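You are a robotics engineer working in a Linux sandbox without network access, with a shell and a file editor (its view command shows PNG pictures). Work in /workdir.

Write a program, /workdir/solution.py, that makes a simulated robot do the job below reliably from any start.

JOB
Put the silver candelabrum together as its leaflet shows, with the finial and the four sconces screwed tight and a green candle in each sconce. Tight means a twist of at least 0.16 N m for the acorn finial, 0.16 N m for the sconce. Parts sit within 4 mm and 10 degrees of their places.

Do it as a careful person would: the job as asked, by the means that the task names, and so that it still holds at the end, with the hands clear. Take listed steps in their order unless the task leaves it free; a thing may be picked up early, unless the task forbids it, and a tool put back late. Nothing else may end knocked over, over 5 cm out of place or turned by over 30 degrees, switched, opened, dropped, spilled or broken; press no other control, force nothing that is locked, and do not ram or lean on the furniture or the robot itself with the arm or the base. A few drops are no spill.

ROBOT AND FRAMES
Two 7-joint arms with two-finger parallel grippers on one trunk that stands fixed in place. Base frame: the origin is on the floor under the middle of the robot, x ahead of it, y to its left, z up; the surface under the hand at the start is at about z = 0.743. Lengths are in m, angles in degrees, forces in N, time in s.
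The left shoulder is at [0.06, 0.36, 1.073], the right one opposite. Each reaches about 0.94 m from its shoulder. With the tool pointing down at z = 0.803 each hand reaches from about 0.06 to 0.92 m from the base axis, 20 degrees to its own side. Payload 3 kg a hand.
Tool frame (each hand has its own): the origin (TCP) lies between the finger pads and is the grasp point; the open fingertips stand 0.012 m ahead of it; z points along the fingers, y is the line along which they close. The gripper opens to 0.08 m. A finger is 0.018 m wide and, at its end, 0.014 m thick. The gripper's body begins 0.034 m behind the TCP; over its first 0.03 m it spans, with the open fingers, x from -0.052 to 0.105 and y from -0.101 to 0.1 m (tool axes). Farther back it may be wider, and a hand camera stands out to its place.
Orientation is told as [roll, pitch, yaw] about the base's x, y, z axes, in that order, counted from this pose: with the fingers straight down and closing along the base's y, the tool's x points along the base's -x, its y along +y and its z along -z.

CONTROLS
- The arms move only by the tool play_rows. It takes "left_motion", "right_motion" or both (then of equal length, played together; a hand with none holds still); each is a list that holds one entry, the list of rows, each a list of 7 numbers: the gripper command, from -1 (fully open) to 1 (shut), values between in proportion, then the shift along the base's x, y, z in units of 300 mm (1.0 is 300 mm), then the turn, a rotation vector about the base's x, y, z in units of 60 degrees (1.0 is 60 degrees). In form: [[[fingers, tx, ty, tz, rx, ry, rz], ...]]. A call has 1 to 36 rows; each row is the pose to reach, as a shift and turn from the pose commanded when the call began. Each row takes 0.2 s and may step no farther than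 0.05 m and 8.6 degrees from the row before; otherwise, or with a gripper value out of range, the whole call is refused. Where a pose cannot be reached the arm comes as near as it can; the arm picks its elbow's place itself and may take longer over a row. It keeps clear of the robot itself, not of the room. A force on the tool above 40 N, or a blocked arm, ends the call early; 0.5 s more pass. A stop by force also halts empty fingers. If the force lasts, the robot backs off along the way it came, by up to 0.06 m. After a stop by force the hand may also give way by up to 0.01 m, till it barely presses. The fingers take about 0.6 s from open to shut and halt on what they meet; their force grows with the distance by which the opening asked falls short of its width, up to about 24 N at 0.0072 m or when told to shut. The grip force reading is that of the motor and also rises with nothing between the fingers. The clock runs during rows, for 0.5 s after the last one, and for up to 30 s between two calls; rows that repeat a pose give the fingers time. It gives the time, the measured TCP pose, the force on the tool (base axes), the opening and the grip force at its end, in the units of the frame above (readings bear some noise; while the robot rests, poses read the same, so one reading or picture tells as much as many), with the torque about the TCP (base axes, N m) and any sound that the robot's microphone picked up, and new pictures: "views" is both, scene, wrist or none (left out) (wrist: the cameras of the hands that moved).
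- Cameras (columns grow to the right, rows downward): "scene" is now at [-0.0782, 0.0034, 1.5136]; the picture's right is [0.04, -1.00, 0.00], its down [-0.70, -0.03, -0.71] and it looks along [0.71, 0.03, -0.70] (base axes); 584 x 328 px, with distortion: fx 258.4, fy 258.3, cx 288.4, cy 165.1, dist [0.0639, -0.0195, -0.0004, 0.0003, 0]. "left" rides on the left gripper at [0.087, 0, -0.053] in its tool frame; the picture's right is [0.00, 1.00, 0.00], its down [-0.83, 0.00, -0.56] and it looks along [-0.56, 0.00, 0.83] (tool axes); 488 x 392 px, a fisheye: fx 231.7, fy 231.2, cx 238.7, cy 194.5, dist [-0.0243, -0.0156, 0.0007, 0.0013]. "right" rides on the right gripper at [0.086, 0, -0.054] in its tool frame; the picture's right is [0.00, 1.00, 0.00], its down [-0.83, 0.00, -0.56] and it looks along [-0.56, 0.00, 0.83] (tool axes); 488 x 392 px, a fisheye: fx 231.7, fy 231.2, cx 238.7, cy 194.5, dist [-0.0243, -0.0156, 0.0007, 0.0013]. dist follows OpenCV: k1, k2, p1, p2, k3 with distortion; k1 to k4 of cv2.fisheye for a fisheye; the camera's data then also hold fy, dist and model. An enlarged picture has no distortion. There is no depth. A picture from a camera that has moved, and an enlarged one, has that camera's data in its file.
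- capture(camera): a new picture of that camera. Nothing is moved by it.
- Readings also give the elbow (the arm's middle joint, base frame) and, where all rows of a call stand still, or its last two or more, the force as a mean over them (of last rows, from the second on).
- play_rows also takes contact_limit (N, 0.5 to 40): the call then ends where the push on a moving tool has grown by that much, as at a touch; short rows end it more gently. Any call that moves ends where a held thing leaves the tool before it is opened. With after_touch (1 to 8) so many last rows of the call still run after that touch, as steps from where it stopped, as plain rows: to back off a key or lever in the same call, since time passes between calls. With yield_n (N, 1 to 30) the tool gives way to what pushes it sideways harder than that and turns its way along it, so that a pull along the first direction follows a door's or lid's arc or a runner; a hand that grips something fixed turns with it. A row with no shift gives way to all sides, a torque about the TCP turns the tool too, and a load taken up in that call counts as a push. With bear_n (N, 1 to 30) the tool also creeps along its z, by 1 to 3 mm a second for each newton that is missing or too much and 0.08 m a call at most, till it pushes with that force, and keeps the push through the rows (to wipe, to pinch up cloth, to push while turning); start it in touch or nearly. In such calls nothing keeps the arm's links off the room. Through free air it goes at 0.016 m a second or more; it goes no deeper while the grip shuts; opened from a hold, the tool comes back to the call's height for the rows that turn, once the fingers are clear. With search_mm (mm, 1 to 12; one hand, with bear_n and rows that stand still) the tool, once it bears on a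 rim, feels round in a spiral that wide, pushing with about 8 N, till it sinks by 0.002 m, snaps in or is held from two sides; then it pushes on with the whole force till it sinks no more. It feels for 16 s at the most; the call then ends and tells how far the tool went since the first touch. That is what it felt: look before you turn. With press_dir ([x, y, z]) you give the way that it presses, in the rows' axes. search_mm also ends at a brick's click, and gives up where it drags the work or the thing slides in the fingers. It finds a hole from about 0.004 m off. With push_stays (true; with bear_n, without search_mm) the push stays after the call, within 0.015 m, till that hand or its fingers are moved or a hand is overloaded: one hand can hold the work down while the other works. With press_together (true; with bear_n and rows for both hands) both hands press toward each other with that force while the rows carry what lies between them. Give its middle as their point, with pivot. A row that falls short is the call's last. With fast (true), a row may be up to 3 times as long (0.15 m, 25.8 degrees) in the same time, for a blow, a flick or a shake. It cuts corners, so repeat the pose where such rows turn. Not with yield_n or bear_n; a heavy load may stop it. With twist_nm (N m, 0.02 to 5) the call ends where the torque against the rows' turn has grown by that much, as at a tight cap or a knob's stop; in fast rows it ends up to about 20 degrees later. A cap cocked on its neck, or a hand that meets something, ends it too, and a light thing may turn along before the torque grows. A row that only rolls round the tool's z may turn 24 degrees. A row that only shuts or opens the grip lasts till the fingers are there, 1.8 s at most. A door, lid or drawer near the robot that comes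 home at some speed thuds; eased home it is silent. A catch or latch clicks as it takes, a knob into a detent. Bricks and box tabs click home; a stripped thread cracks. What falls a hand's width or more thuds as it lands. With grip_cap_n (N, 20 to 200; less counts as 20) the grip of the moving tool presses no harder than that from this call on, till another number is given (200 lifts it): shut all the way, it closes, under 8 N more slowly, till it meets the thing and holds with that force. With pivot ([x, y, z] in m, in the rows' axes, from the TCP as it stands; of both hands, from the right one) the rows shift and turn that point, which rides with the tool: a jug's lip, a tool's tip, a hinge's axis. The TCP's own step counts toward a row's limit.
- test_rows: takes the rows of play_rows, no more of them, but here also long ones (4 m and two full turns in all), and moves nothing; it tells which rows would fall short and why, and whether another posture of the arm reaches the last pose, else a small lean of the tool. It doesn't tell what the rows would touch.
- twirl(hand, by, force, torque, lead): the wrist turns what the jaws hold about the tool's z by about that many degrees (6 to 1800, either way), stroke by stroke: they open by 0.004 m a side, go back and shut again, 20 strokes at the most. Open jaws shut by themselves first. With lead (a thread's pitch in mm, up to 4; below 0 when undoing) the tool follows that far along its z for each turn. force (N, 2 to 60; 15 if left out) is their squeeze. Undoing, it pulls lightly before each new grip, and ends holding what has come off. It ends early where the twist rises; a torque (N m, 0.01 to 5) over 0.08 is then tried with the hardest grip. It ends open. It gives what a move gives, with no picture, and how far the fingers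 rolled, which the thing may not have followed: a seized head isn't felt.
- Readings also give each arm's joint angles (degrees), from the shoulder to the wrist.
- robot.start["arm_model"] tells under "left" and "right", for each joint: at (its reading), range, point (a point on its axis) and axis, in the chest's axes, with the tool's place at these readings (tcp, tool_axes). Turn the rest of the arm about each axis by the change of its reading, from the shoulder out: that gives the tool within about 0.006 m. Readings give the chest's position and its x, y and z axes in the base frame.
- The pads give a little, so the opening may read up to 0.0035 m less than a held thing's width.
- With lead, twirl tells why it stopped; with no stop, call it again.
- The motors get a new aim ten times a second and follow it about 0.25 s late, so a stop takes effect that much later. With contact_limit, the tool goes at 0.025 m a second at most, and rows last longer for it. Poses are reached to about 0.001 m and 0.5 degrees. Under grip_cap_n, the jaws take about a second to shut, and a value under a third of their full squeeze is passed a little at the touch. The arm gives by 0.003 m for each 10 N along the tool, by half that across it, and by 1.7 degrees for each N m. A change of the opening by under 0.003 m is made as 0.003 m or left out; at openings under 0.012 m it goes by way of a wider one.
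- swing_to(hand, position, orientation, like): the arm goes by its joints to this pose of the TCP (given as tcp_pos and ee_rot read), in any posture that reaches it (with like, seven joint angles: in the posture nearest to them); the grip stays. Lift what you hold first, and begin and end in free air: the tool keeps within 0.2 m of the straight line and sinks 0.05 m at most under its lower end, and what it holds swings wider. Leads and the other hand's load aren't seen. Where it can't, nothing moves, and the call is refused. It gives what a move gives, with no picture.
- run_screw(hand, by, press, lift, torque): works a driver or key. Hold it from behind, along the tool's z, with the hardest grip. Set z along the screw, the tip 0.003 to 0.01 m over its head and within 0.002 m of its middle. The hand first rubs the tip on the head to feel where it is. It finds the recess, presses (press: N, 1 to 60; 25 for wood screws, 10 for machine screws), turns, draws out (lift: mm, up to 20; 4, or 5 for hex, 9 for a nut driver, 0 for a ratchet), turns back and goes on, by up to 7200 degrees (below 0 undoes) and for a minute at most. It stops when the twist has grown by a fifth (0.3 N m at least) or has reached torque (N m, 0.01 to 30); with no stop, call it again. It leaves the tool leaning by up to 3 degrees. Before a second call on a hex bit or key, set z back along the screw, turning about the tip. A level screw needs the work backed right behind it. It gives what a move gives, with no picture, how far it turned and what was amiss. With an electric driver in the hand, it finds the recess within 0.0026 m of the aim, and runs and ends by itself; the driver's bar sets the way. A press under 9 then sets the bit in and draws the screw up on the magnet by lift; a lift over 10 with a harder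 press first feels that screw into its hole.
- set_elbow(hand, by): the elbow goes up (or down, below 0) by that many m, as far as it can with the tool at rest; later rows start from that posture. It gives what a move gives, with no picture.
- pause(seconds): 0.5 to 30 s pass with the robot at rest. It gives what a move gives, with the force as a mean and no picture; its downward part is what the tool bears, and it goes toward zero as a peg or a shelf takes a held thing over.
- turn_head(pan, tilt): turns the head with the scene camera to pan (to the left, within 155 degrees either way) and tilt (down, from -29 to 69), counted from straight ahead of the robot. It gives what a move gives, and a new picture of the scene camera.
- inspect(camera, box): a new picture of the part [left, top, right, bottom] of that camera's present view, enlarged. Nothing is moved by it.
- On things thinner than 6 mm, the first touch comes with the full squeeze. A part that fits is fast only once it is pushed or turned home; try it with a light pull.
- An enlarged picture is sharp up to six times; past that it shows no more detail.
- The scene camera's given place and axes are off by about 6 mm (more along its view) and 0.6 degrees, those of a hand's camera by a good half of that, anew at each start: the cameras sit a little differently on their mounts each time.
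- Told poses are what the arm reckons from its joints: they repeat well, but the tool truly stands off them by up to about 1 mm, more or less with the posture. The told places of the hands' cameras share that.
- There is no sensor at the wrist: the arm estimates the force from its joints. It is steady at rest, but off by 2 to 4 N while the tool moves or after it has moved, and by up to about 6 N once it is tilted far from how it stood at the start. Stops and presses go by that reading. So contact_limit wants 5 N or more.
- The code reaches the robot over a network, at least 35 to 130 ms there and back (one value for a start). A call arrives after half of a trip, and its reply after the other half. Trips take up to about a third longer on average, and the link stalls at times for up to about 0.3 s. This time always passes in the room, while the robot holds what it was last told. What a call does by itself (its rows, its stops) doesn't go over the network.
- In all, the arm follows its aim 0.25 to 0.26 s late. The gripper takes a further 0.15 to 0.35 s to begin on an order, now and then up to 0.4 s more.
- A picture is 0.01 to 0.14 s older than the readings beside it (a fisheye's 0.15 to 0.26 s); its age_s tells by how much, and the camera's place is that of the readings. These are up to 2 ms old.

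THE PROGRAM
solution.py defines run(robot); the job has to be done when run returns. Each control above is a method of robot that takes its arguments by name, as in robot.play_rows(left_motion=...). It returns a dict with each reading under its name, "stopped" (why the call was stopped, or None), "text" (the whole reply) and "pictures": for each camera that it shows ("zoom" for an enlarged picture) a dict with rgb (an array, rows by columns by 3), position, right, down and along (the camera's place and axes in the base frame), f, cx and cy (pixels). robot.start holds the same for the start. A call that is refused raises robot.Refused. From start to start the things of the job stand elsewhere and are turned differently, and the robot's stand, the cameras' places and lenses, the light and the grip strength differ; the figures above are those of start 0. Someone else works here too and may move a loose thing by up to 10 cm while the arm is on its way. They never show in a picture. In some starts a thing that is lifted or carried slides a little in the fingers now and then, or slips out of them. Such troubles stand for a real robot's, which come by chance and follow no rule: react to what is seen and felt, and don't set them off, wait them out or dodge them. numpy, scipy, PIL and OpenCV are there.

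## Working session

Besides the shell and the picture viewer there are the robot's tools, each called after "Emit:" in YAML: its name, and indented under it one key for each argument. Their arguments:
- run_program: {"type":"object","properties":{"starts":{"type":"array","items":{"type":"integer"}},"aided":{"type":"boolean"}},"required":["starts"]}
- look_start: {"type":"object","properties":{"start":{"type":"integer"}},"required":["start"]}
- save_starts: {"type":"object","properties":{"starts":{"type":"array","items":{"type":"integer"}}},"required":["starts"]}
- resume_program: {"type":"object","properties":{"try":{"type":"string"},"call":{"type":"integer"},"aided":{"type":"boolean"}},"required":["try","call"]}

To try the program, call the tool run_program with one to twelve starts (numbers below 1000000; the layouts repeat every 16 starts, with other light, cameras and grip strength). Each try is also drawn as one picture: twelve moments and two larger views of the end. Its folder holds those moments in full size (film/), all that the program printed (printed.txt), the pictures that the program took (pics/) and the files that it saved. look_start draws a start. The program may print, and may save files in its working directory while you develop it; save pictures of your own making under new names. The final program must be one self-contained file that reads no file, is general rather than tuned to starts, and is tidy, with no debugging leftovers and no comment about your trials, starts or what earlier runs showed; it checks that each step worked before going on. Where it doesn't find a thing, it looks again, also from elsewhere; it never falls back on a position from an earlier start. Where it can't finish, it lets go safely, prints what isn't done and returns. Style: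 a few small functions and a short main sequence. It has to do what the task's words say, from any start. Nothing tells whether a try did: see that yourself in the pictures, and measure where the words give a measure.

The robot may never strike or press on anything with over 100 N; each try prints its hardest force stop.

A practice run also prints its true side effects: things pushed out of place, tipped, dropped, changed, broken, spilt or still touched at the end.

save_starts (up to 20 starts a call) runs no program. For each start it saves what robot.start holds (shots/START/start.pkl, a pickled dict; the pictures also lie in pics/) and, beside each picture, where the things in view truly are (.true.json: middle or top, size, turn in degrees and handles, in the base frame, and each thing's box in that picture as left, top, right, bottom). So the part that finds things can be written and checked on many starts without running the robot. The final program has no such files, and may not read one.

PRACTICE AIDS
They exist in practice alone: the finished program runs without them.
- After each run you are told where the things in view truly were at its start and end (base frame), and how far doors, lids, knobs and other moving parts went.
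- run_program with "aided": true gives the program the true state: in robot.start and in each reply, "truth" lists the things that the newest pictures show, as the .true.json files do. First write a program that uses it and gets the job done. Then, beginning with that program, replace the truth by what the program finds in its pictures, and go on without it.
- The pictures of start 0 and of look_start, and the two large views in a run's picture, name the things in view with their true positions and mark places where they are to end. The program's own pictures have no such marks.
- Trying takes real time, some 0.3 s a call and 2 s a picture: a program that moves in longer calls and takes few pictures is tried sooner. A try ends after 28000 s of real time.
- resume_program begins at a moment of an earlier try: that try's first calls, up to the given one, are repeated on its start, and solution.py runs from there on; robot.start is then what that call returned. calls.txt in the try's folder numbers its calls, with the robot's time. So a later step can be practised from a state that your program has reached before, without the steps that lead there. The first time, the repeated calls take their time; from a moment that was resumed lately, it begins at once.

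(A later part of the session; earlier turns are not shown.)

```bash
cd /workdir; cat src/d_job.py
```

```text
# ---------------------------------------------------------------- the job

STROKE = 135  # how far the wrist turns either way
# The hand's places (x and y in m, yaw, tilt) for a survey, and (yaw, tilt, slant of the view, height) for calibrating.
STATIONS = [(0.62, -0.55, -5, 0), (0.64, -0.26, 0, -2), (0.64, -0.02, 5, -3), (0.6, 0.18, 16, -7)]
SIGHTINGS = [(-80, 0, 0, 270), (-65, 0, 40, 170), (-15, 0, 0, 170), (0, 35, 35, 170),
             (85, 0, 0, 270), (105, 0, 40, 170), (160, 0, 0, 170), (175, 25, 25, 170)]


class Job:
    """The steps of the job. Each checks its result and raises a Mishap if that is amiss."""

    def __init__(self, robot):
        self.robot = robot
        self.table = Table(heading_of(robot.start))
        sides = ('left', 'right') if yaw_of(self.table.axes) > 20 else ('right', 'left')
        self.hands = self.main, self.helper = [Hand(robot, side) for side in sides]
        self.foot = None
        self.tries = self.turned = 0

    def travel(self, hand, target):
        """Takes a hand up, across at a safe height, and down to a pose; tells whether it got there."""
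        turn = norm(turn_of(target @ inv(hand.tool)))
        if norm((target - hand.tool)[:2, 3]) < 8 * MM and turn < 8 and hand.above(target) >= 0:
            return hand.lower(target)
        lowest, margin, step = (50, 28, 25) if hand.load else (170, 18, 40)
        for level in self.table.level + np.arange(lowest, 420, 15) * MM:
            ends = [raised(end, max(level - end[2, 3], 0) / MM) for end in (hand.tool, target)]
            if self.table.clearance(hand, hand.path(*ends, 20)) > margin:
                break
        for end in ends:
            if not np.allclose(end, hand.tool, atol=MM):
                hand.move(end, step)
                require(not hand.stopped, f'the {hand.side} hand was stopped on its way')
            if not hand.load:
                hand.unwind()
        return hand.above(target) < 2 or hand.lower(target)

    def give_way(self, hand):
        """Takes the other hand out of this one's way."""
        other = self.helper if hand is self.main else self.main
        if apart(other.tool, other.rest) > 10:
            self.travel(other, other.rest)

    def sight(self, hand, views, name, guess, across, up=0, turn=0, propped=False, enough=0.4):
        """The pose of an outline near a guess, from the first of some tool poses that shows it; None if none does."""
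        for view in views:
            while self.table.clearance(hand, view[None]) < 10:
                view = raised(view, 10)
            self.travel(hand, view)
            frame, score = fit([hand.view(name, guess, across + 8)], name, guess, across, up, turn, propped)
            if score > enough + 0.05 * lies(guess):
                return frame
        return None

    def calibrate(self, pan):
        """Finds how the main camera sits on its mount by looking at a pan from all round; gives the table's level."""
        hand, middle, pictures, points = self.main, middle_of('pan', pan), [], []
        depth, heading = middle[2] - pan[2, 3], bearing(middle - hand.shoulder)
        for yaw, tilt, slant, above in SIGHTINGS:
            tool = tool_pose([0, 0, self.table.level + above * MM], heading - hand.sign * yaw, tilt)
            self.travel(hand, hand.aimed(tool, middle, slant - tilt))
            pictures.append(hand.view('pan', pan, 25))
            pan, score = fit(pictures[-1:], 'pan', pan, 22, 22)
            require(score > 0.4, 'the pan is not seen where it is expected')
            points.append(middle_of('pan', pan))
        fix, middle, misfit = solve_mount(pictures, np.array(points))
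        require(misfit < 1.2, 'the views of the pan disagree')
        hand.fix, hand.calibrated = fix, True
        return middle[2] - depth

    def overview(self):
        """Pictures of the whole table, each time from somewhat different places."""
        hand, shift, pictures = self.main, self.table.dice.uniform(-1, 1) * bool(self.tries), []
        self.give_way(hand)
        for x, y, yaw, tilt in STATIONS:
            place = [x - 0.02 * shift, y - 0.04 * abs(shift), 1.1]
            self.travel(hand, self.table.axes @ tool_pose(place, yaw + 8 * shift, tilt))
            if hand.opening < 80:
                hand.opening = 80
                hand.play(hand.tool[None])
            pictures.append(hand.look(carry(hand.tool, np.array([[-0.03, 0, 0.36]]))[0], 230))
        return pictures

    def survey(self):
        """Finds all the parts that are not yet fitted, and follows the foot if it has been moved."""
        table, pictures = self.table, self.overview()
        table.former, table.parts = table.parts, []
        if not self.main.calibrated:
            hits = [hit for picture in pictures[1:3] for hit in table.search([picture], 'pan', 3)]
            pans = [frame for frame, score in hits if score > 0.4]
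            require(pans, 'no pan is seen')
            table.level = self.calibrate(min(pans, key=self.main.stretch))
            for picture in pictures:
                picture.camera = picture.told @ self.main.fix
        table.chart(pictures)
        if self.foot:
            self.find_work(pictures)
        table.find_parts(pictures)

    def find_work(self, pictures):
        """Finds the foot again, and from the parts on it how it is turned."""
        before, yaws = self.foot.frame, np.arange(-45, 45)
        (frame, score), = self.table.search(pictures, 'foot', 1, near=before)
        frames = pose((frame if score > 0.3 else before)[:3, 3], turn_of(before) + np.outer(yaws, UP))
        scores = -abs(yaws) / 1000
        self.table.parts = [part for part in self.table.former if part.fitted]
        for part in self.table.parts:
            views = [(picture, picture.slopes(part.kind, 2)) for picture in pictures]
            scores += rate(views, part.kind, frames @ inv(before) @ part.frame)
        self.follow(frames[scores.argmax()])

    def follow(self, frame):
        """Notes that the foot, and all that is on it, now stands at a frame."""
        change = frame @ inv(self.foot.frame)
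        for part in self.table.parts:
            if part.fitted:
                part.frame = change @ part.frame

    def approach(self, part, hands, final):
        """Brings the best of some hands over a part, moving others out of its way; gives the hand and its grip."""
        for _ in range(8):
            (cost, tool, blockers), hand = min(((self.table.grip(hand, part, final), hand) for hand in hands),
                                               key=lambda way: way[0][0] + 0.4 * (way[1] is self.helper))
            require(cost < (GRAZE if self.tries < 4 else np.inf), f'there is no way to grip the {part.kind}')
            if blockers:
                part.waiting = True
                self.set_aside(self.pick(blockers[0], self.hands, False), shun=hand.wrists(tool[None])[0])
                part.waiting = False
                continue
            before, part.frame = part.frame, self.locate(hand, part, raised(tool, HOVER))
            if apart(before, part.frame) < 5 and norm(turn_of(inv(before) @ part.frame)) < 12:
                return hand, part.frame @ inv(before) @ tool
        raise Mishap(f'the {part.kind} does not stay in its place')

    def locate(self, hand, part, hover):
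        """Measures a loose part's pose from close by; the helper only confirms that the part is still there."""
        lying, name = lies(part.frame), outline(part.kind, part.frame)
        middle = middle_of(name, part.frame)
        if lying:
            hover = raised(tool_pose(hover[:3, 3], yaw_of(hover)), 40)
        views = [hover, hand.aimed(hover, middle)][::-1 if lying else 1]
        self.give_way(hand)
        hand.opening = part.gape
        seen = self.sight(hand, views, name, part.frame, 12, 0 if hand.calibrated else 10,
                          45 if lying else 15 * (name == 'branch'), self.table.propped)
        if seen is None:
            self.table.phantoms.append(part)
            raise Mishap(f'the {part.kind} is not seen where it is expected')
        return seen if hand.calibrated else pose(middle - middle_of(name, seen)) @ seen

    def pick(self, part, hands, final):
        """Lifts a part with the best of some hands, and gives that hand."""
        hand, tool = self.approach(part, hands, final)
        require(self.travel(hand, raised(tool, 6)), f'the hand met something over the {part.kind}')
        hand.lower(tool, 2)
        hand.close(part)
        hand.load, hand.hold = part, inv(hand.tool) @ part.frame
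        hand.hold[1, 3] = -hand.hold[1, 2] * part.size.grip * MM  # The fingers centre what they grip.
        hand.move(raised(hand.tool, 25), 10)
        return hand

    def merit(self, part, frames, for_work):
        """How open these places for a part are, and how well the main hand reaches them."""
        edge, crowd = self.table.room(part, frames)
        room, stretch = np.minimum(1.3 * edge, crowd), self.main.stretch(frames)
        if for_work:
            merit = 2.5 * np.minimum(edge, 60) + 0.7 * np.minimum(crowd, 210) - 1.5 * np.maximum(stretch - 45, 0)
        else:
            merit = np.minimum(room, 60) - 1.5 * np.maximum(stretch - 210, 0)
        return np.where(room > 8, merit, -np.inf)

    def find_spot(self, hand, attitude, shun, for_work):
        """Where to set the load down: in the open, away from a point, and if possible handy for the main hand."""
        part, frames = hand.load, self.table.spots(attitude)
        places, tools = frames[:, :3, 3], frames @ inv(hand.hold)
        merit = self.merit(part, frames, for_work) - 30 * hand.strain(tools)
        merit -= 0.05 * apart(frames, hand.tool) + 0.3 * abs(hand.roll(tools) - hand.roll(hand.tool))
        if shun is not None:
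            merit -= 200 * (norm((places - shun)[:, :2], axis=1) < 0.22)
        elif lies(attitude):
            merit -= 30 * np.minimum(self.main.strain(tool_pose(places, yaw_of(frames) + 180, RIGHTING_TILT)), 9)
        possible = []
        for i in np.argsort(-merit)[:300]:
            if merit[i] > -np.inf and self.table.choose(hand, tools[i:i + 1], part)[0] < GOOD:
                if self.table.grip(self.main, part, True, frames[i])[0] < GOOD - 2:
                    return frames[i]
                possible.append(frames[i])
        require(possible, f'there is no room to set the {part.kind} down')
        return possible[0]

    def set_down(self, hand, frame):
        part = hand.load
        self.travel(hand, raised(frame, 24) @ inv(hand.hold))
        hand.settle(frame @ inv(hand.hold))
        hand.open()
        part.frame, part.awkward = frame, False
        hand.move(raised(hand.tool, HOVER), 20)

    def set_aside(self, hand, shun=None, for_work=False):
        """Puts the load down in a free place, standing or lying as it is held."""
        attitude = attitude_of(hand.load.kind, hand.tool @ hand.hold)
        self.set_down(hand, self.find_spot(hand, attitude, shun, for_work))

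    def stand_up(self, hand):
        """Sets a lying load on the rim of its base, so steeply that it tips upright when it is let go."""
        rim, _, lean = LYING[hand.load.kind]
        hand.hold = hand.hold @ pose([rim * MM, 0, 0], [0, -lean, 0]) @ pose([-rim * MM, 0, 0])
        self.set_down(hand, self.find_spot(hand, pose(), None, False))

    def fetch(self, kind):
        """Takes the handiest loose part of a kind in the main hand, after bringing it near and upright if need be."""
        def effort(part):
            return 20 * lies(part.frame) + min(self.table.grip(hand, part, False)[0] for hand in self.hands)

        require(self.table.loose(kind), f'no {kind} is found')
        part = min(self.table.loose(kind), key=effort)
        if lies(part.frame):
            self.approach(part, self.hands, False)  # Which way round it lies shows only from close by.
        for _ in range(5):
            if part.awkward or self.table.grip(self.main, part, True)[0] > GOOD:
                self.set_aside(self.pick(part, self.hands, False))
            elif lies(part.frame):
                self.stand_up(self.pick(part, [self.main], True))
            else:
                return self.pick(part, [self.main], True)
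        raise Mishap(f'the {kind} cannot be brought within reach')

    def place_foot(self):
        """Carries the foot to where the main hand has room to work on it."""
        hand = self.fetch('foot')
        foot = hand.load
        self.set_aside(hand, for_work=True)
        views = [hand.tool, raised(hand.aimed(hand.tool, foot.frame[:3, 3]), 60)]
        seen = self.sight(hand, views, 'foot', foot.frame, 12)
        require(seen is not None, 'the foot does not stand where it was put')
        self.foot, foot.frame, foot.fitted = foot, seen, True

    def make_room(self):
        """Moves loose parts away from where the branch's arms will be over them."""
        for part in self.table.parts:
            if not part.fitted and part.kind != 'branch' and apart(part.frame, self.foot.frame) < 160:
                self.set_aside(self.pick(part, self.hands, False))

    def find_seat(self, hand, stud):
        """Measures from straight above where the load belongs."""
        kind = hand.load.size
        mark = self.foot.frame @ pose(np.array([*stud, kind.mark_level]) * MM)
        seats = pose((kind.level - kind.mark_level) * MM * UP, np.outer(turns(hand.load.kind), UP))
        top = max(cylinders(part.kind, part.frame)[0][:, 2].max() for part in self.table.parts if part.fitted)
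        tools = mark @ seats @ inv(hand.hold)
        views = hand.aimed(raised(tools, (top - self.table.level) / MM - kind.level + 30), mark[:3, 3])
        costs = hand.strain(tools) + hand.strain(views) + abs(hand.roll(tools) - 45 * hand.sign) / 200
        costs += self.table.whim * self.table.dice.random(len(costs))
        require(costs.min() < np.inf, 'the foot is out of reach')
        alike = abs(hand.roll(views) - hand.roll(views[costs.argmin()])) < 40
        views = views[[costs.argmin(), (costs + 10 * alike).argmin()]]
        seen = self.sight(hand, views, kind.mark, mark, 15, turn=45 * (kind.mark == 'rod'))
        if seen is not None and hand.load.kind == 'branch':
            seen = self.sight(hand, [hand.tool], 'square', seen, 2, turn=45)
        require(seen is not None, f'the {kind.mark} is not seen where it is expected')
        if not any(stud):
            self.follow(seen @ inv(mark) @ self.foot.frame)
        return min(seen @ seats, key=lambda seat: norm(turn_of(inv(seat) @ hand.tool @ hand.hold)))

    def insert(self, hand, seat):
        """Lowers the load on to its seat; it is on when it gets well past the height at which it could catch."""
        part, tool = hand.load, seat @ inv(hand.hold)
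        goal, slack = raised(tool, 42 * (part.kind == 'stem')), np.clip(part.size.depth - 2.5, 3, 12)
        hand.lower(raised(tool, part.size.depth + 20))
        hand.settle(goal)
        if hand.above(goal) > slack:
            hand.bear(6, search_mm=4)
            drift = pose((hand.tcp - goal[:3, 3]) * [1, 1, 0])
            seat, tool = drift @ seat, drift @ tool
            self.follow(drift @ self.foot.frame)
        require(hand.above(goal) < slack, f'the {part.kind} does not go on')
        if part.kind == 'stem':
            # The hand leans over for the rest of the way, so that the rod passes its palm.
            hand.settle(tool @ pose(turn=[0, 35, 0]))
        part.frame = seat
        return part

    def seated(self, kind, seat):
        """Looks with the empty hand whether a part of this kind is in a seat; gives its pose or None."""
        hand, enough = self.main, 0.24 if kind == 'finial' else 0.37
        yaws = bearing(seat[:3, 3] - hand.shoulder) + np.array([0, 70])
        views = raised(tool_pose(seat[:3, 3], yaws), KINDS[kind].grip + HOVER)
        if kind == 'stem':
            views = hand.aimed(views, seat[:3, 3])
        return self.sight(hand, views, kind, seat, 4, 2, 8 * (kind == 'branch'), enough=enough)

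    def mount(self, kind, stud):
        """Sets a part on its seat, unless the last try has left one there, and screws it tight if it has a thread."""
        hand = self.main
        seat = self.foot.frame @ pose(np.array([*stud, KINDS[kind].level - self.turned / 360]) * MM)
        seen = self.seated(kind, seat) if self.tries else None
        if seen is None:
            if kind == 'branch':
                self.make_room()
            self.fetch(kind)
            part, self.turned = self.insert(hand, self.find_seat(hand, stud)), 0
        else:
            part = self.table.add(Part(kind, pose((seen - seat)[:3, 3] * [1, 1, 0]) @ seat))
        if kind in THREAD_TURNS:
            self.tighten(hand, part)
        elif hand.load:
            hand.open()
        hand.move(raised(hand.tool, HOVER), 20)
        part.frame[2, 3] = self.table.level + (part.size.level - self.turned / 360) * MM
        require(self.seated(kind, part.frame) is not None, f'the {kind} is not in its seat')
        part.fitted, self.turned = True, 0

    def tighten(self, hand, part):
        """Runs a part down its thread in long strokes, then turns on in small steps until it resists firmly.

        The twist is how much the reading falls when the fingers open, which is free of the arm's bias."""
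        if not hand.load:
            hand.opening = part.gape
            tool = raised(tool_pose(part.frame[:3, 3], yaw_of(hand.tool)), part.size.grip + 1)
            require(self.travel(hand, tool), f'the hand met something over the {part.kind}')
        hand.load, thread, twists = None, 360 * THREAD_TURNS[part.kind] - 20, [0] * 4
        while np.mean(twists[-2:]) < 1.5 * TIGHT and np.mean(twists[-4:]) < TIGHT:
            require(len(twists) < 80, f'the {part.kind} does not tighten')
            hand.close(part, part.size.width)
            turned = hand.twist(np.clip(thread - self.turned, 6, hand.roll(hand.tool) + STROKE))
            self.turned, strained = min(self.turned + turned, thread), hand.torque
            hand.open()
            twists.append((strained - hand.torque) * (self.turned == thread))
            if hand.roll(hand.tool) < 10 - STROKE:
                hand.twist(hand.roll(hand.tool) - STROKE)

    def empty_hands(self):
        """Sets down what the hands still hold, straight below if there is room, and opens them."""
        for hand in self.hands:
            hand.read(self.robot.pause(seconds=0.5))
            if hand.load and hand.width > hand.opening + 2:
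                hand.gripped, held = hand.width, hand.tool @ hand.hold
                below = pose([[*held[:2, 3], self.table.level]], yaw_of(held) * UP)
                free = self.table.choose(hand, below @ inv(hand.hold), hand.load)[0] < DETOUR
                if free and not lies(held) and self.table.room(hand.load, below).min() > 2:
                    self.set_down(hand, below[0])
                else:
                    self.set_aside(hand)
            elif hand.gripped:
                hand.open()

    def attempt(self, step, *details):
        """Tries a step until it works, looking the table over before each new try."""
        for self.tries in range(12):
            self.table.vary(self.tries)
            try:
                if self.tries or not self.main.calibrated:
                    self.empty_hands()
                    self.survey()
                step(*details)
                return True
            except (Mishap, self.robot.Refused, ValueError, cv2.error) as mishap:
                print('Setback:', mishap)
        return False

    def withdraw(self):
        """Lets go and takes both hands clear."""
        self.empty_hands()
        for hand in self.hands:
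            self.give_way(hand)


def run(robot):
    job = Job(robot)
    steps = [(kind, (0, 0)) for kind in ('stem', 'branch', 'finial')]
    steps += [(kind, stud) for kind in ('pan', 'sconce', 'candle') for stud in STUDS]
    if job.attempt(job.place_foot):
        while steps and job.attempt(job.mount, *steps[0]):
            steps.pop(0)
    job.attempt(job.withdraw)
    print('Not fitted: ' + ', '.join(kind for kind, _ in steps) if steps else 'The candelabrum is complete.')
```

```bash
cd /workdir; cat src/a_vision.py
```

```text
"""Puts the silver candelabrum together.

The main hand surveys the table, carries the foot to a clear spot and fits every part there, in the leaflet's order.
Parts that it cannot take as they stand are first brought closer by either hand.
Poses are 4 x 4 transforms in metres; the measures of parts and hands are in millimetres, angles in degrees.
"""
from collections import namedtuple
from contextlib import suppress
from dataclasses import dataclass
from itertools import product

import cv2
import numpy as np
from numpy.linalg import inv, norm
from scipy import ndimage
from scipy.optimize import least_squares
from scipy.spatial.transform import Rotation

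MM = 0.001
UP = np.array([0.0, 0.0, 1.0])
TIGHT = 0.185  # N m: the twist asked for, with a margin
PLAY = 16  # how much wider than a part the fingers open
HOVER = 85  # how far above a grip the hand stops to look

# ---------------------------------------------------------------- the parts

STUDS = 60.1 * np.array([(1, 1), (1, -1), (-1, -1), (-1, 1)])
ARMS = [(*stud * share, 11, 47 * share) for stud in STUDS for share in (0.35, 0.6, 0.8, 1)]

# How many there are; the height and width of the grip; the height of the seat above the table, and how far the part
# slides to get there; the outline that marks the seat, and its height; cylinders (x, y, radius, top) round the part.
Kind = namedtuple('Kind', 'count grip width level depth mark mark_level bulk')
KINDS = {
    'foot': Kind(1, 113, 9.5, 0, 0, None, 0, [(0, 0, 60, 20), (0, 0, 35, 30), (0, 0, 6, 141)]),
    'stem': Kind(1, 44, 38, 30, 96, 'rod', 0, [(0, 0, 20, 70)]),
    'branch': Kind(1, 28, 29, 100, 26, 'stem', 30, [(0, 0, 15, 30)] + ARMS),
    'finial': Kind(1, 13.5, 25, 136, 5, 'hub', 100, [(0, 0, 13, 38)]),
    'pan': Kind(4, 13.5, 46.5, 136, 11, 'stud', 136, [(0, 0, 24, 10)]),
    'sconce': Kind(4, 28, 30, 141, 6, 'pan', 136, [(0, 0, 16, 38)]),
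    'candle': Kind(4, 76, 20, 154, 22, 'sconce', 138, [(0, 0, 10, 106)]),
}
THREAD_TURNS = {'finial': 6, 'sconce': 3}
# A toppled part: the height of its base's middle, its tilt, and the lean from which it rights itself.
LYING = {'stem': (14.7, 84, 12), 'finial': (12.6, 90, 20), 'sconce': (14.3, 89, 15), 'candle': (10, 90, 4)}

# An edge point is (x, y, z) of a centre, radius, angle, lean of the surface, how it follows the viewer, and sign.
FIXED, RING, FLANK = range(3)


def ring(r, z, sign, arc=180, count=32, side=0, lean=0):
    """Edge points of a level circle, or of its arc toward the viewer; sign is 1 where the inside is the brighter."""
    angles = np.radians(side + arc * (np.arange(count) * 2 + 1 - count) / count)
    return [(0, 0, z, r, angle, lean, RING, sign) for angle in angles]


def flank(low, high, sign, count=4):
    """Edge points on both sides of the silhouette of a cone between two (radius, height) points."""
    slope = (high[0] - low[0]) / (high[1] - low[1])
    points = np.linspace(low, high, 2 * count + 1)[1::2]
    return [(0, 0, z, r, side, slope, FLANK, sign) for r, z in points for side in (-1, 1)]


def square(half, z, sign):
    """Edge points of a level square."""
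    return [(-t * np.sin(angle), t * np.cos(angle), z, half, angle, 0, FIXED, sign)
            for angle in np.radians([0, 90, 180, 270]) for t in np.linspace(-0.8, 0.8, 6) * half]


def patch(*profile):
    """Edge points around a bright stretch of a lying part, given by (radius, height) points."""
    points = ring(*profile[0], 1, 70, 6, lean=20) + ring(*profile[-1], 1, 70, 6, lean=-20)
    for low, high in zip(profile, profile[1:]):
        points += flank(low, high, 1, round((high[1] - low[1]) ** 0.5))
    return points


COLLARS = [(*stud, 36, 11, angle, 0, FIXED, 1) for stud in STUDS for angle in np.radians(range(0, 360, 20))]
EDGES = {
    'table': [(0, y, 0, 0, 0, 0, FIXED, 0) for y in range(-1200, 350, 10)],
    'foot': ring(59.5, 7.8, 1, count=40) + ring(46, 16, 1),
    'rod': ring(46, 16, 1, count=16) + ring(15, 30, 1, count=16) + square(4, 126, -1),
    'stem': ring(14, 70, 1) + ring(6.1, 70, -1),
    'square': square(4, 96, 0),
    'hub': ring(13, 30, 1) + square(4.4, 30, -1),
    'branch': ring(13, 30, 1) + square(4.4, 30, -1) + COLLARS,
    'stud': ring(11, 0, 1),
    'finial': ring(12.6, 14, 1, 100, 20) + ring(10.5, 16, -1, 80, 20),
    'pan': ring(24, 10, 1, count=48) + ring(3.75, 2, -1, count=16),
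    'sconce': ring(16, 38, 1) + ring(11.95, 38, -1),
    'candle': flank((10, 35), (10, 92), 1, 8) + flank((10, 92), (4, 100), 1, 6) + ring(10, 92, 1, 80, 10, 180),
    'lying stem': patch((11, -2), (6, 13), (12, 34), (16, 48), (14, 55)) + patch((9, 65), (7, 70)),
    'lying finial': patch((9, -1), (10, 14)) + patch((5, 17), (8, 23), (2, 34)),
    'lying sconce': patch((6, 0), (5, 6)) + patch((2, 15), (8, 19), (11, 39)),
    'lying candle': patch((10, 0), (10, 90), (4, 100)),
}
EDGES = {name: np.array(rows) * [MM, MM, MM, MM, 1, 1, 1, 1] for name, rows in EDGES.items()}


@dataclass(eq=False)
class Part:
    """A part of the candelabrum; its frame lies in the middle of its base, with z along its axis."""
    kind: str
    frame: np.ndarray
    fitted: bool = False
    waiting: bool = False  # for other parts to be moved out of the way
    awkward: bool = False  # It lies, and may be gripped at any angle that gets it out into the open.

    @property
    def size(self):
        return KINDS[self.kind]

    @property
    def gape(self):
        return self.size.width + PLAY + 20 * self.awkward


class Mishap(Exception):
    """A step did not go as it should."""


def require(condition, complaint):
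    if not condition:
        raise Mishap(complaint)


# ---------------------------------------------------------------- geometry

def pose(place=(0, 0, 0), turn=(0, 0, 0)):
    """Rigid transforms from shifts (m) and rotation vectors (degrees)."""
    frame = np.tile(np.eye(4), np.broadcast_shapes(np.shape(place), np.shape(turn))[:-1] + (1, 1))
    frame[..., :3, :3] = Rotation.from_rotvec(np.array(turn, float), degrees=True).as_matrix()
    frame[..., :3, 3] = place
    return frame


def carry(frame, points):
    """Transforms rows of points."""
    return points @ np.swapaxes(frame[..., :3, :3], -1, -2) + frame[..., None, :3, 3]


def raised(frame, height):
    return pose(height * MM * UP) @ frame


def toppled(kind):
    """The pose of a part that lies with its middle over the origin."""
    height, tilt, _ = LYING[kind]
    return pose(np.array([-KINDS[kind].bulk[0][3] / 2, 0, height]) * MM, [0, tilt, 0])


def lies(frame):
    return bool(np.any(frame[..., 2, 2] < 0.7))


def attitude_of(kind, frame):
    """The pose at the origin of a part that stands or lies, as it does in this frame."""
    return toppled(kind) if lies(frame) else pose()


def turn_of(frame):
    return Rotation.from_matrix(frame[..., :3, :3]).as_rotvec(degrees=True)


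def yaw_of(frame):
    return np.degrees(np.arctan2(-frame[..., 0, 1], frame[..., 1, 1]))


def bearing(way):
    return np.degrees(np.arctan2(way[..., 1], way[..., 0]))


def wrap(angle, period=360):
    return (angle + period / 2) % period - period / 2


def apart(one, other):
    """The distance between the origins of frames, in mm."""
    return norm(one[..., :3, 3] - other[..., :3, 3], axis=-1) / MM


# ---------------------------------------------------------------- seeing

class Picture:
    """An undistorted picture; fix corrects the pose that is told for its camera."""

    def __init__(self, shot, fix=np.eye(4)):
        self.told = pose(shot['position'])
        self.told[:3, :3] = np.column_stack([shot['right'], shot['down'], shot['along']])
        self.camera = self.told @ fix
        self.f, self.centre = shot['f'], np.array([shot['cx'], shot['cy']])
        self.logs = np.log(shot['rgb'].astype(np.float32) + 8)

    def pixels(self, points):
        seen = carry(inv(self.camera), points)
        return self.centre + self.f * seen[..., :2] / np.maximum(seen[..., 2:], MM)

    def sample(self, image, points):
        """The values of an image of this view at rows of points in the room."""
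        pixels = self.pixels(points).astype(np.float32)
        return cv2.remap(image, pixels, None, cv2.INTER_LINEAR, borderValue=[np.nan] * 4)

    def blot(self, part):
        """Blots a known part out, so that it is not taken for another."""
        for bottom, top, radius in zip(cylinders(part.kind, part.frame, 0)[0], *cylinders(part.kind, part.frame)):
            width = int(2 * radius * MM * self.f / norm(top - self.camera[:3, 3])) + 1
            cv2.line(self.logs, *self.pixels(np.array([bottom, top])).astype(int).tolist(), [np.nan] * 3, width)

    def slopes(self, name, blur):
        """Gradients of the greenness for wax and of the brightness for silver, levelled off at 1."""
        shade = self.logs @ np.float32([-2, 2, 0] if 'candle' in name else [0, 0.4, 0.6])
        slope = np.dstack(np.gradient(cv2.GaussianBlur(shade, (0, 0), blur))[::-1])
        return slope / (norm(slope, axis=2, keepdims=True) + np.float32(0.1 / np.hypot(blur, 1)))

    def match(self, name, frames, slopes):
        """For each pose of an outline, how strongly its edges show in sum, and how many are in view."""
        x, y, z, r, angle, lean, style, sign = EDGES[name].T
        ex, ey, ez = np.einsum('nij,ni->jn', frames[:, :3, :3], self.camera[:3, 3] - frames[:, :3, 3])[..., None]
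        graze = np.where(style == FLANK, (r + lean * (ez - z)) / np.hypot(ex, ey), 0)
        angle = np.where(style == FLANK, angle * np.arccos(np.clip(graze, -1, 1)), angle)
        angle = angle + (style != FIXED) * np.arctan2(ey, ex)
        cos, sin = np.cos(angle), np.sin(angle)
        x, y = x + r * cos, y + r * sin
        lean = np.where((style == FLANK) | (lean != 0), lean, (cos * (ex - x) + sin * (ey - y)) / (ez - z))
        outward = np.dstack([cos, sin, -lean]) @ np.swapaxes(frames[:, :3, :3], 1, 2) @ self.camera[:3, :2]
        slope = self.sample(slopes, carry(frames, np.dstack([x, y, z + 0 * x])))
        fall = -(slope * outward).sum(2) / norm(outward, axis=2)
        shown = (abs(graze) < 1) & np.isfinite(fall)
        return np.where(sign == 0, abs(fall), sign * fall).sum(1, where=shown), shown.sum(1)


def outline(kind, frame):
    return 'lying ' + kind if lies(frame) else kind


def middle_of(name, frames):
    return carry(frames, EDGES[name][:, :3].mean(0)[None])[..., 0, :]


def rate(views, name, frames):
    """How well poses of an outline agree with (picture, slopes) pairs, from 0 to 1."""
    total, count = np.sum([picture.match(name, frames, slopes) for picture, slopes in views], axis=0)
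    return total / np.maximum(count, 0.6 * len(EDGES[name]))


def refine(pictures, name, guess, across, up=0, turn=0, lean=0):
    """The best pose of an outline within so many mm and degrees from a guess, and its rating."""
    dice = np.random.default_rng(0)
    spread = np.array([across, across, up, lean, lean, turn], float)
    pivot = pose(middle_of(name, guess))
    scale = MM * pictures[0].f / norm(pivot[:3, 3] - pictures[0].camera[:3, 3])
    pixels, finest = max(across, up) * scale, max(1, 1.3 * scale * ('lying' in name or name == 'foot'))
    count = int(np.clip(pixels ** 2 * (1 + turn / 20) * (1 + lean), 300, 8000))
    moves = np.vstack([0 * spread, dice.uniform(-1, 1, (count, 6)) * spread])
    for blur in np.geomspace(max(pixels / 20, 1.2 * finest), finest, 4):
        views = [(picture, picture.slopes(name, blur)) for picture in pictures]
        for _ in range(3):
            frames = pivot @ pose(moves[:, :3] * MM, moves[:, 3:]) @ inv(pivot) @ guess
            scores = rate(views, name, frames)
            best = np.argsort(-scores)[:20]
            steps = moves[best] - moves[best[0]]
            steps = np.vstack([steps, dice.normal(size=(300, 20)) @ steps * dice.uniform(0, 0.3, (300, 1))])
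            moves = np.clip(moves[best[0]] + steps, -spread, spread)
    return frames[best[0]], scores[best[0]]


def fit(pictures, name, guess, across, up=0, turn=0, propped=False):
    """Refines a guess. A lying part is also tried end for end, and one that may be propped on something askew."""
    guesses = [guess]
    if lies(guess):
        attitude = toppled(name.split()[-1])
        guesses.append(guess @ inv(attitude) @ pose(turn=180 * UP) @ attitude)
    hits = [refine(pictures, name, guess, across, up, turn) for guess in guesses]
    if propped:
        askew = [refine(pictures, name, raised(frame, 5), 12, 8, turn, 16) for frame, _ in hits]
        hits += [(frame, score - 0.09) for frame, score in askew]
    return max(hits, key=lambda hit: hit[1])


def solve_mount(pictures, points):
    """The correction of a camera's mount that brings the sightings of one point together, the point and the misfit."""
    told = np.array([picture.told for picture in pictures])
    seen = carry(inv([picture.camera for picture in pictures]), points[:, None])[:, 0]
    rays = seen / norm(seen, axis=1, keepdims=True)

    def misfit(x):
        errors = (carry(inv(told @ pose(x[:3] * MM, x[3:6])), points[:1] + x[6:] * MM)[:, 0] - seen) / MM
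        errors -= 0.8 * rays * (errors * rays).sum(1, keepdims=True)
        return np.r_[errors.ravel(), 0.05 * x[:3], 0.4 * x[3:6]]

    best = least_squares(misfit, np.zeros(9))
    return pose(best.x[:3] * MM, best.x[3:6]), points[0] + best.x[6:] * MM, abs(best.fun[:-6]).max()
```

```bash
cd /workdir; cat src/c_table.py; cat dev/hooks.py; cat dev/ctx.sh; cat dev/sum2.py; ls runs | tail -20
```

```text
# ---------------------------------------------------------------- the table and what stands on it

LEVEL = 0.74  # m: about the height of the table
CELL = 3
IN_RACK, ON_RACK = 5, 24  # how high a candle stands in a hole of its rack, and on top of it
ANY_TILT = [0, 10, 20, 28, 35, 40, 45, 50]
RIGHTING_TILT = -26
FITTING_TILTS = {'candle': [0, 8, 16], 'foot': [0, 10, 20, 28]}
# The costs of a grip that is good enough, that needs a part moved first, and that may touch what must stay.
GOOD, DETOUR, GRAZE = 8, 100, 500


def cylinders(kind, frames, end=1):
    """The upright cylinders that bound a part: the middles of their tops (end 0: their bottoms), and their radii."""
    x, y, radii, top = np.array(KINDS[kind].bulk, float).T
    if lies(frames) and kind in LYING:
        axis = carry(frames, np.outer([0.1, 0.5, 0.9], top * MM * UP))
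        return axis + (2 * end - 1) * radii * MM * UP, np.repeat(radii, 3)
    return carry(frames, np.column_stack([x, y, end * top]) * MM), radii


def room_around(part, points):
    """How far (mm) points of the table lie from a part's footprint."""
    tops, radii = cylinders(part.kind, part.frame)
    return (norm(points[..., None, :2] - tops[:, :2], axis=-1) / MM - radii).min(-1)


def heading_of(start):
    """The direction in which the table lies, from its near edge in the first picture."""
    picture, pan = Picture(start['pictures']['scene']), start['head pan, tilt'][0]
    yaws, distances = np.mgrid[pan - 32:pan + 32, 0.42:0.6:0.002].reshape(2, -1)
    edges = pose(LEVEL * UP, np.outer(yaws, UP)) @ pose(np.outer(distances, [1, 0, 0]))
    return yaws[rate([(picture, picture.slopes('table', 1))], 'table', edges).argmax()]


class Table:
    """What is known of the table: where it is bare, where the parts are, and how a hand can get at them."""

    def __init__(self, heading):
        self.axes = pose(turn=heading * UP)
        x, y = np.mgrid[400:1100:CELL, -920:560:CELL] * MM
        self.grid = carry(self.axes, np.dstack([x, y, 0 * x]))
        self.level = LEVEL
        self.bare, self.heights = np.ones(x.shape, bool), np.zeros(x.shape)
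        self.parts, self.former, self.phantoms = [], [], []
        self.dice = np.random.default_rng(0)
        self.vary(0)

    def vary(self, tries):
        """After setbacks, grips are chosen more freely, and by turns parts are taken to lie awkwardly or propped up."""
        self.whim, self.awkward, self.propped = 0.2 * tries, tries % 4 >= 2, tries % 4 == 3

    def at(self, chart, points):
        """The values of a chart of the table under some points."""
        cells = ((points - self.grid[0, 0]) @ self.axes[:3, :2]) / (CELL * MM)
        return ndimage.map_coordinates(chart, np.moveaxis(cells, -1, 0), order=0)

    def inland(self, points):
        """How far (mm) points lie inside the bare wood."""
        return self.at(CELL * ndimage.distance_transform_edt(np.pad(self.bare, 1))[1:-1, 1:-1], points)

    def loose(self, kind):
        return [part for part in self.parts if part.kind == kind and not part.fitted]

    def add(self, part):
        """Notes a part, in place of the least certain one of its kind if there would be too many."""
        spare = [other for other in self.parts if other.kind == part.kind][part.size.count - 1:]
        self.parts = [other for other in self.parts if other not in spare] + [part]
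        return part

    def chart(self, pictures):
        """Maps by colour where the wood is bare, and how high the leaflets and other foreign things stand."""
        colours = np.array([picture.sample(cv2.GaussianBlur(picture.logs, (0, 0), 1.5), self.grid + self.level * UP)
                            for picture in pictures]) @ np.array([[1, -1, 0], [-1, 2, -1], [0, 1, 0]]).T
        red, yellow, bright = np.moveaxis(colours - np.nanmedian(colours, axis=(0, 1, 2)), 3, 0)
        wood = ((abs(red) < 0.12) & (abs(yellow) < 0.08) & (bright < 0.55)).any(0)
        pale = ((bright > 0.45) & (red < -0.06) & (yellow < 0.1)).any(0)
        grey = (np.fmax.reduce(red) < -0.075) & (np.fmin.reduce(yellow) < 0.08)
        patches, _ = ndimage.label(ndimage.binary_opening(grey, iterations=2))
        widths = CELL * np.array([0] + [ys.stop - ys.start for _, ys in ndimage.find_objects(patches)])
        paper = np.maximum.accumulate(widths[patches] > 200)
        silver = ndimage.binary_fill_holes(wood) & ndimage.binary_dilation(pale, iterations=3)
        wax = ndimage.binary_dilation(np.fmin.reduce(yellow) > 0.8, iterations=2)
        self.bare = ndimage.binary_opening(ndimage.median_filter(wood | silver | wax, 5) & ~paper, iterations=3)
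        foreign = np.maximum.accumulate(self.bare) & ~self.bare
        self.heights = np.where(paper, 2.75 * CELL * paper.cumsum(0), 22 * foreign)

    def candidates(self, kind, lying, near):
        """Poses all over the table, or near a frame, in which a part might stand or lie beside the known parts."""
        step = 1 + lying
        area = ndimage.binary_dilation(self.bare, iterations=15)
        places = self.grid[::step, ::step][area[::step, ::step]] + self.level * UP
        for part in self.parts:
            places = places[room_around(part, places) > 7]
        frames = pose(places if near is None else places[norm(places - near[:3, 3], axis=1) < 0.14])
        if lying:
            frames = frames[:, None] @ pose(turn=np.outer(range(0, 360, 24), UP)) @ toppled(kind)
        return frames.reshape(-1, 4, 4)

    def doubts(self, kind, frames):
        """What speaks against poses of a part: that they are off the bare wood, or were mistaken before."""
        lying = lies(frames)
        doubts = np.interp(self.inland(middle_of(outline(kind, frames), frames)), [0, 10], [0.25, 0])
        doubts *= lying or kind != 'candle'
        for part in {*self.former, *self.phantoms}:
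            if part.kind == kind and lies(part.frame) == lying:
                doubts[apart(frames, part.frame) < 20] += 0.1 if part in self.phantoms else -0.1 * (not lying)
        return doubts

    def search(self, pictures, kind, count, lying=False, propped=False, near=None):
        """The likeliest poses of so many more parts of a kind, with their ratings."""
        frames = self.candidates(kind, lying, near)
        name, doubts, found = outline(kind, frames), self.doubts(kind, frames), []
        blur, across, turn = (2.4, 8, 20) if lying else (1.2, 4, 45 * (kind == 'branch'))
        for part, picture in product(self.parts, pictures):
            picture.blot(part)
        views = [(picture, picture.slopes(name, blur)) for picture in pictures]
        scores = np.hstack([rate(views, name.replace('branch', 'hub'), some) for some in np.array_split(frames, 100)])
        for _ in range(count + 4):
            best = (scores - doubts).argmax()
            frame = frames[best]
            scores[apart(frames, frame) < 22] = -1
            if name == 'candle' and self.inland(frame[None, :3, 3]) < 5:
                frame = fit(pictures, name, raised(frame, 10), 6, 18)[0]
                frame[2, 3] = self.level + (ON_RACK if frame[2, 3] > self.level + 16 * MM else IN_RACK) * MM
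            frame, score = fit(pictures, name, frame, across, 0, turn, propped)
            if all(apart(frame, other) > 15 for other, _ in found):
                found.append((frame, score - doubts[best]))
        return sorted(found, key=lambda hit: -hit[1])[:count]

    def find_parts(self, pictures):
        """Adds the missing parts: first those that plainly stand there, then the best guesses, standing or lying."""
        def missing(kind):
            return KINDS[kind].count - sum(part.kind == kind for part in self.parts)

        order = ('foot', 'pan', 'sconce', 'branch', 'stem', 'candle', 'finial')
        for kind in filter(missing, order):
            hits, sure = self.search(pictures, kind, missing(kind)), {'foot': 0.4, 'candle': 0.65}.get(kind, 0.55)
            self.parts += [Part(kind, frame) for frame, score in hits if score > sure]
        for kind in order:
            for _ in range(missing(kind)):
                hits = [self.search(pictures, kind, 1, lying, self.propped)[0] for lying in {False, kind in LYING}]
                frame, score = max(hits, key=lambda hit: hit[1])
                if score < 0.4:
                    self.phantoms = [part for part in self.phantoms if part.kind != kind]
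                    break
                self.parts.append(Part(kind, frame, awkward=self.awkward and lies(frame)))

    def gaps(self, hand, tools, opening, parts):
        """The clearance (mm) of a hand and its load in each pose from the foreign things, and from some parts."""
        points, sizes = hand.shape(tools, opening)
        heights = self.at(ndimage.grey_dilation(self.heights, 3), points)
        gaps = [np.where(heights > 0, (points[..., 2] - self.level) / MM - heights + 5, np.inf).min(1)]
        for part in parts:
            tops, radii = cylinders(part.kind, part.frame)
            x, y, z = np.moveaxis(points[:, :, None] - tops, 3, 0) / MM
            gaps.append(np.maximum(np.hypot(x, y) - radii - sizes[:, None], z).min((1, 2)))
        return np.array(gaps)

    def clearance(self, hand, tools):
        return self.gaps(hand, tools, hand.opening, [part for part in self.parts if part is not hand.load]).min()

    def choose(self, hand, tools, part):
        """The best of some poses for a hand at a part: its cost, the pose, and the loose parts in its way."""
        costs = np.maximum(hand.strain(tools), hand.strain(raised(tools, HOVER)))
        tools, costs = tools[np.isfinite(costs)], costs[np.isfinite(costs)]
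        if not len(tools):
            return np.inf, None, []
        others = [other for other in self.parts if other is not part and apart(other.frame, tools[0]) < 400]
        gaps = self.gaps(hand, tools, part.gape, others)
        tolls = [GRAZE] + [np.inf if other.fitted else GRAZE if other.waiting else DETOUR for other in others]
        costs += 20 / np.clip(gaps.min(0), 4, 25) + np.where(gaps.T < 4, tolls, 0).sum(1)
        costs += 2 * np.arccos(np.clip(-tools[:, 2, 2], -1, 1))
        costs += abs(wrap(yaw_of(tools) - bearing(tools[:, :3, 3] - hand.shoulder))) / 300
        costs[gaps[0] < -20] = np.inf
        best = (costs + self.whim * self.dice.random(len(costs))).argmin()
        blockers = [other for other, gap in zip(others, gaps[1:, best]) if gap < 4 and not other.waiting]
        return costs[best], tools[best], blockers

    def grip(self, hand, part, final, frame=None):
        """The best way to take a part where it is or might be; a final grip serves to fit it, or to right it."""
        frame = part.frame if frame is None else frame
        attitude = attitude_of(part.kind, frame)
        yaws, tilts = turns(part.kind), FITTING_TILTS.get(part.kind, [0]) if final else ANY_TILT
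        if lies(frame) and final:
            yaws, tilts = [180], [RIGHTING_TILT]
        elif lies(frame):
            skew = part.awkward * (30 if part.kind in ('stem', 'candle') else 90)
            yaws, tilts = yaws[abs(wrap(yaws, 180)) <= skew], [-24, -12] + ANY_TILT
        yaws, tilts = np.reshape(np.meshgrid(yaws, tilts), (2, -1))
        tools = tool_pose(carry(attitude, part.size.grip * MM * UP[None]), yaws, tilts)
        lowest = 1.5 + 12 * np.cos(np.radians(tilts)) + 9 * abs(np.sin(np.radians(tilts)))
        tools[:, 2, 3] = np.maximum(tools[:, 2, 3], lowest * MM)
        tools[tilts > 40, :2, 3] -= 5 * MM * tools[tilts > 40, :2, 2]
        return self.choose(hand, frame @ inv(attitude) @ tools, part)

    def spots(self, attitude, count=40000):
        """Poses for a part anywhere on the bare wood."""
        places, yaws = self.dice.choice(self.grid[self.bare], count), self.dice.uniform(0, 360, count)
        return pose(places + self.level * UP, np.outer(yaws, UP)) @ attitude

    def room(self, part, frames):
        """The room (mm) round a part in each pose: to the edge of the bare wood, and to the other parts."""
        tops, radii = cylinders(part.kind, frames)
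        rooms = [room_around(other, tops) - 70 * other.fitted for other in self.parts if other is not part]
        return np.min([self.inland(tops), np.min(rooms, axis=0)] - radii, axis=2)


def turns(kind):
    """The turns about its axis at which a part can be gripped or set on."""
    return np.arange(0, 360, 90 if kind == 'branch' else 7.5)


# ================================================================ development hooks
import pickle, time, sys
np.set_printoptions(suppress=True, linewidth=200)
LOG=[]; ST=dict(n=0,t=0,truth=None,pic=0,quiet=0)
def say(*a): print(f"[{ST['n']} {ST['t']:.0f}s]",*a,file=TRACE,flush=True)
class Spy:
    def __init__(s,robot): s.r=robot; s.start=robot.start; s.Refused=robot.Refused
    def __getattr__(s,name):
        f=getattr(s.r,name)
        def call(**k):
            ST['n']+=1; r=f(**k); ST['t']=r.get('time_s',ST['t'])
            if 'time_s' in r and 'left_tcp_pos' in r: 
                ST['last']=r; h=k.get('hand') or ('left' if 'left_motion' in k else 'right')
                print(ST['n'],name[:5],h[0],np.round(r[h+'_tcp_pos'],3),np.round(r[h+'_ee_rot']).astype(int),np.round(r[h+'_joint angles']).astype(int),r[h+'_ft_force'],r[h+'_grip_width'],file=JOINTS,flush=True)
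            if name=='inspect': ST['truth']=r.get('truth'); ST['pic']+=1; r['pictures']['zoom']['no']=ST['pic']
            if name=='twirl': say('  twirl',r.get('fingers rolled'),r['right_moment'],r['right_ft_force'],r['right_tcp_pos'])
            if 'search_mm' in k: say('  SEARCH',[l for l in r['text'].split('\n') if not l.startswith(('left','right','chest','head','time'))])
            if r.get('stopped') and 'torque asked' not in r['stopped']: say('  STOP',name,r['stopped'][-60:] if 'force' not in r['stopped'] else r['stopped'],r['left_ft_force'],r['right_ft_force'])
            if r.get('heard'): say('  HEARD',r['heard'])
            return r
        return call
def hook(cls,name):
    def deco(g):
        f=getattr(cls,name); setattr(cls,name,lambda *a,**k:g(f,*a,**k))
    return deco
@hook(Picture,'__init__')
def _(f,s,shot,*a): f(s,shot,*a); s.no=shot.get('no')
def true_error(name,frame):
    kind={'collar':'foot','rod':'foot','hub':'branch'}.get(name,name.split()[-1])
    if kind=='stud': return ''
    T=[t for t in ST['truth'] or [] if t['name'].split()[-1]==kind]
    if not T: return ''
    c=carry(frame,UP[None]*MM*{'foot':70.5,'stem':35,'branch':22,'finial':19,'pan':5,'sconce':19,'candle':50}[kind])[0]
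    t=min(T,key=lambda t:norm(t['centre']-c))
    return f"err {((c-t['centre'])/MM).round(1)} tilt {t['tilt']}"
_fit=fit
def fit(pictures,name,guess,spread,*a,**k):
    frame,score=_fit(pictures,name,guess,spread,*a,**k)
    if not ST['quiet']:
        p=pictures[0]; LOG.append(dict(no=p.no,name=name,guess=guess,frame=frame,score=score,camera=p.camera,told=p.told,f=p.f,centre=p.centre,spread=spread,axes=a,truth=ST['truth'],by=sys._getframe(1).f_code.co_name))
        if LOG[-1]['by']!='calibrate': say(f"  #{p.no} {name} {score:.2f} d {((frame-guess)[:3,3]/MM).round(1)} {norm(turn_of(frame@inv(guess))):.1f}",true_error(name,frame))
    return frame,score
_solve=solve_mount
def solve_mount(*a):
    r=_solve(*a); say('  mount',(r[0][:3,3]/MM).round(1),turn_of(r[0]).round(2),r[1].round(4),round(r[2],2)); return r
@hook(Table,'search')
def _(f,*a,**k):
    ST['quiet']=1
    try: return f(*a,**k)
    finally: ST['quiet']=0
@hook(Table,'chart')
def _(f,s,P):
    f(s,P); LOG.append(dict(name='chart',pics=[dict(no=p.no,camera=p.camera,told=p.told,f=p.f,centre=p.centre) for p in P],level=s.level,bare=s.bare,heights=s.heights,axes=s.axes,parts=[(p.kind,p.frame) for p in s.parts]))
@hook(Job,'survey')
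def _(f,s):
    f(s); z=[t['foot_top_z'][0] for t in s.robot.start.get('truth',[]) if 'foot' in t['name']]
    say('SURVEY',round(s.table.level,4),z,len(s.table.parts),' '.join(f"{'L'*lies(p.frame)}{p.kind[:2]}{p.frame[:2,3].round(3)}" for p in s.table.parts if not p.fitted))
@hook(Job,'approach')
def _(f,s,part,*a):
    h,t=f(s,part,*a); say(f"PICK {h.side} {part.kind} {t[:3,3].round(3)} y{wrap(yaw_of(t)-bearing(t[:3,3]-h.shoulder)):.0f} t{np.degrees(np.arccos(min(1,-t[2,2]))):.0f}"); return h,t
@hook(Job,'find_spot')
def _(f,*a): r=f(*a); say('SPOT',r[:3,3].round(3)); return r
@hook(Job,'insert')
def _(f,s,hand,seat):
    try: return f(s,hand,seat)
    finally: say('INSERT',hand.load.kind,(((hand.tool@hand.hold)-seat)[:3,3]/MM).round(1),ST['last'][hand.side+'_ft_force'],'w',round(hand.width,1))
@hook(Hand,'move')
def _(f,s,target,*a,**k):
    r=f(s,target,*a,**k)
    if not r: say('  SHORT',s.side,target[:3,3].round(3),((s.tool-target)[:3,3]/MM).round(1),turn_of(inv(target)@s.tool).round(1),ST['last'][s.side+'_joint angles'])
    return r
@hook(Mishap,'__init__')
def _(f,s,*a): f(s,*a); say('MISHAP',*a)
_run=run
def run(robot):
    global TRACE,JOINTS
    JOINTS=open('joints.txt','w')
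    TRACE=open('trace.txt','w')
    try: _run(Spy(robot))
    finally: pickle.dump(LOG,open('log.pkl','wb'))
def held(s,tag):
    name={'branch':'hub'}.get(s.load.kind,s.load.kind); g=s.tool@s.hold; p=s.view(name,g,14)
    LOG.append(dict(no=p.no,name=name,guess=g,frame=g,score=0,camera=p.camera,told=p.told,f=p.f,centre=p.centre,tool=s.tool,truth=ST['truth'],by=tag))
    say(f"  #{p.no} {tag} {name}",true_error(name,g),'w',round(s.width,1))
@hook(Hand,'twist')
def _(f,s,a,**k): r=f(s,a,**k); ST['turned']=r; return r
@hook(Hand,'open')
def _(f,s):
    t,w=s.torque,s.width; f(s)
    if ST.pop('turned',0)>0: ST['tw'].append(f"{t-s.torque:.2f}/{w:.1f}")
@hook(Job,'tighten')
def _(f,s,h,part):
    k=part.kind; ST['tw']=[]; p=h.tcp
    try: f(s,h,part)
    finally: say('TIGHT',k,len(ST['tw']),((h.tcp-p)/MM).round(1),' '.join(ST['tw']))
@hook(Hand,'play')
def _(f,s,tools,**k):
    b=s.tool
    try: return f(s,tools,**k)
    finally: LOG.append(dict(name='play',n=ST['n'],side=s.side,before=b,target=tools[-1],got=s.tool,k=k,stop=s.stopped))
@hook(Hand,'unwind')
def _(f,s):
    j=s.joints; f(s)
    if abs(j[2])>100 and s.tcp[2]>s.shoulder[2]: say('SWING',s.side,j,s.joints)
@hook(Job,'seated')
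def _(f,s,k,seat):
    n=len(LOG); r=f(s,k,seat); say('SEATED',k,r is not None,*[f"{l['score']:.2f}" for l in LOG[n:] if 'score' in l]); return r
@hook(Job,'overview')
def _(f,s): ST['all']={}; return f(s)
@hook(Hand,'look')
def _(f,*a):
    r=f(*a)
    for t in ST['truth'] or []: ST.setdefault('all',{})[tuple(t['centre'])]=t
    return r
@hook(Job,'survey')
def _(f,s):
    f(s); T=[t for t in ST['all'].values() if t['name'].split()[-1] in KINDS]
    if not T: return
    mid=lambda p:carry(p.frame,UP[None]*MM*max(b[3] for b in p.size.bulk)/2)[0]
    near=lambda p,t:p.kind==t['name'].split()[-1] and norm(mid(p)-t['centre'])<.014
    for t in T:
        m=[p for p in s.table.parts if near(p,t)]
        if not m or t['tilt']>4: say('ODD',t['name'].split()[-1],t['centre'][:2],'z',round((t['centre'][2]-s.table.level)*1e3),'tilt',t['tilt'],['missed','standing','lying'][len(m) and 1+lies(m[0].frame)],f"#{ST['pic']}")
    for p in s.table.parts:
        if not any(near(p,t) for t in T): say('PHANTOM','L'*lies(p.frame)+p.kind,mid(p)[:2].round(3))
#!/bin/sh
awk -v a=$2 -v b=$3 '{n=substr($1,2)+0; if(n>=a&&n<=b) print}' /workdir/runs/$1/trace.txt | grep -v 'STOP play_rows ose now' | cut -c1-${4:-170}
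import sys,re
AB={'is not seen where it is expected':'unseen','the hand met something over the':'met','the fingers missed the':'missed','is found':'found','there is no way to grip the':'nogrip','does not go on':'noton','is not in its seat':'notseated','the ':'','has slipped':'SLIP'}
for run in sys.argv[1:]:
    run=run.replace('runs/',''); print('\n==',run,end=''); seen=set(); last=None; n=0; inj=''
    def put(s):
        global last,n
        if s==last: print('+',end=''); return
        last=s; print(' '+s,end='')
    for l in open(f'runs/{run}/trace.txt'):
        c=l.split()[0][1:]
        if 'INJECT' in l: inj=' '.join(f'{float(x):.2f}' for x in re.search(r'INJECT \w+ \[(.*)\]',l)[1].split())
        elif 'MISHAP' in l:
            s=l.split('MISHAP ')[1].strip()
            for a,b in AB.items(): s=s.replace(a,b)
            if 'SLIP' in s: print(f'\n [{c}] {s} {inj or "REAL"}:',end=''); inj=''; last=None
            else: put(s.replace(' ','-')+';')
        elif 'FAILED' in l: put('**FAILED**')
        elif 'ODD' in l:
            m=re.search(r'ODD (\w+) \[(.*), (.*)\] z (\S+) tilt (\d+) (\w+) (#\d+)',l); key=(m[1],round(float(m[2]),2),round(float(m[3]),2),m[6])
            if key not in seen and (int(m[5])>4 or int(m[4])<60): seen.add(key); put(f"<{m[1][:2]} {key[1]} {key[2]} z{m[4]} t{m[5]} {m[6][0]}{m[7]}>")
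print()
034_start8
034_start9
035_start208
035_start209
035_start210
035_start211
035_start212
035_start213
035_start214
035_start215
035_start217
035_start223
041_start213
041_start223
041_start324
041_start326
041_start338
041_start341
041_start358
041_start392
```

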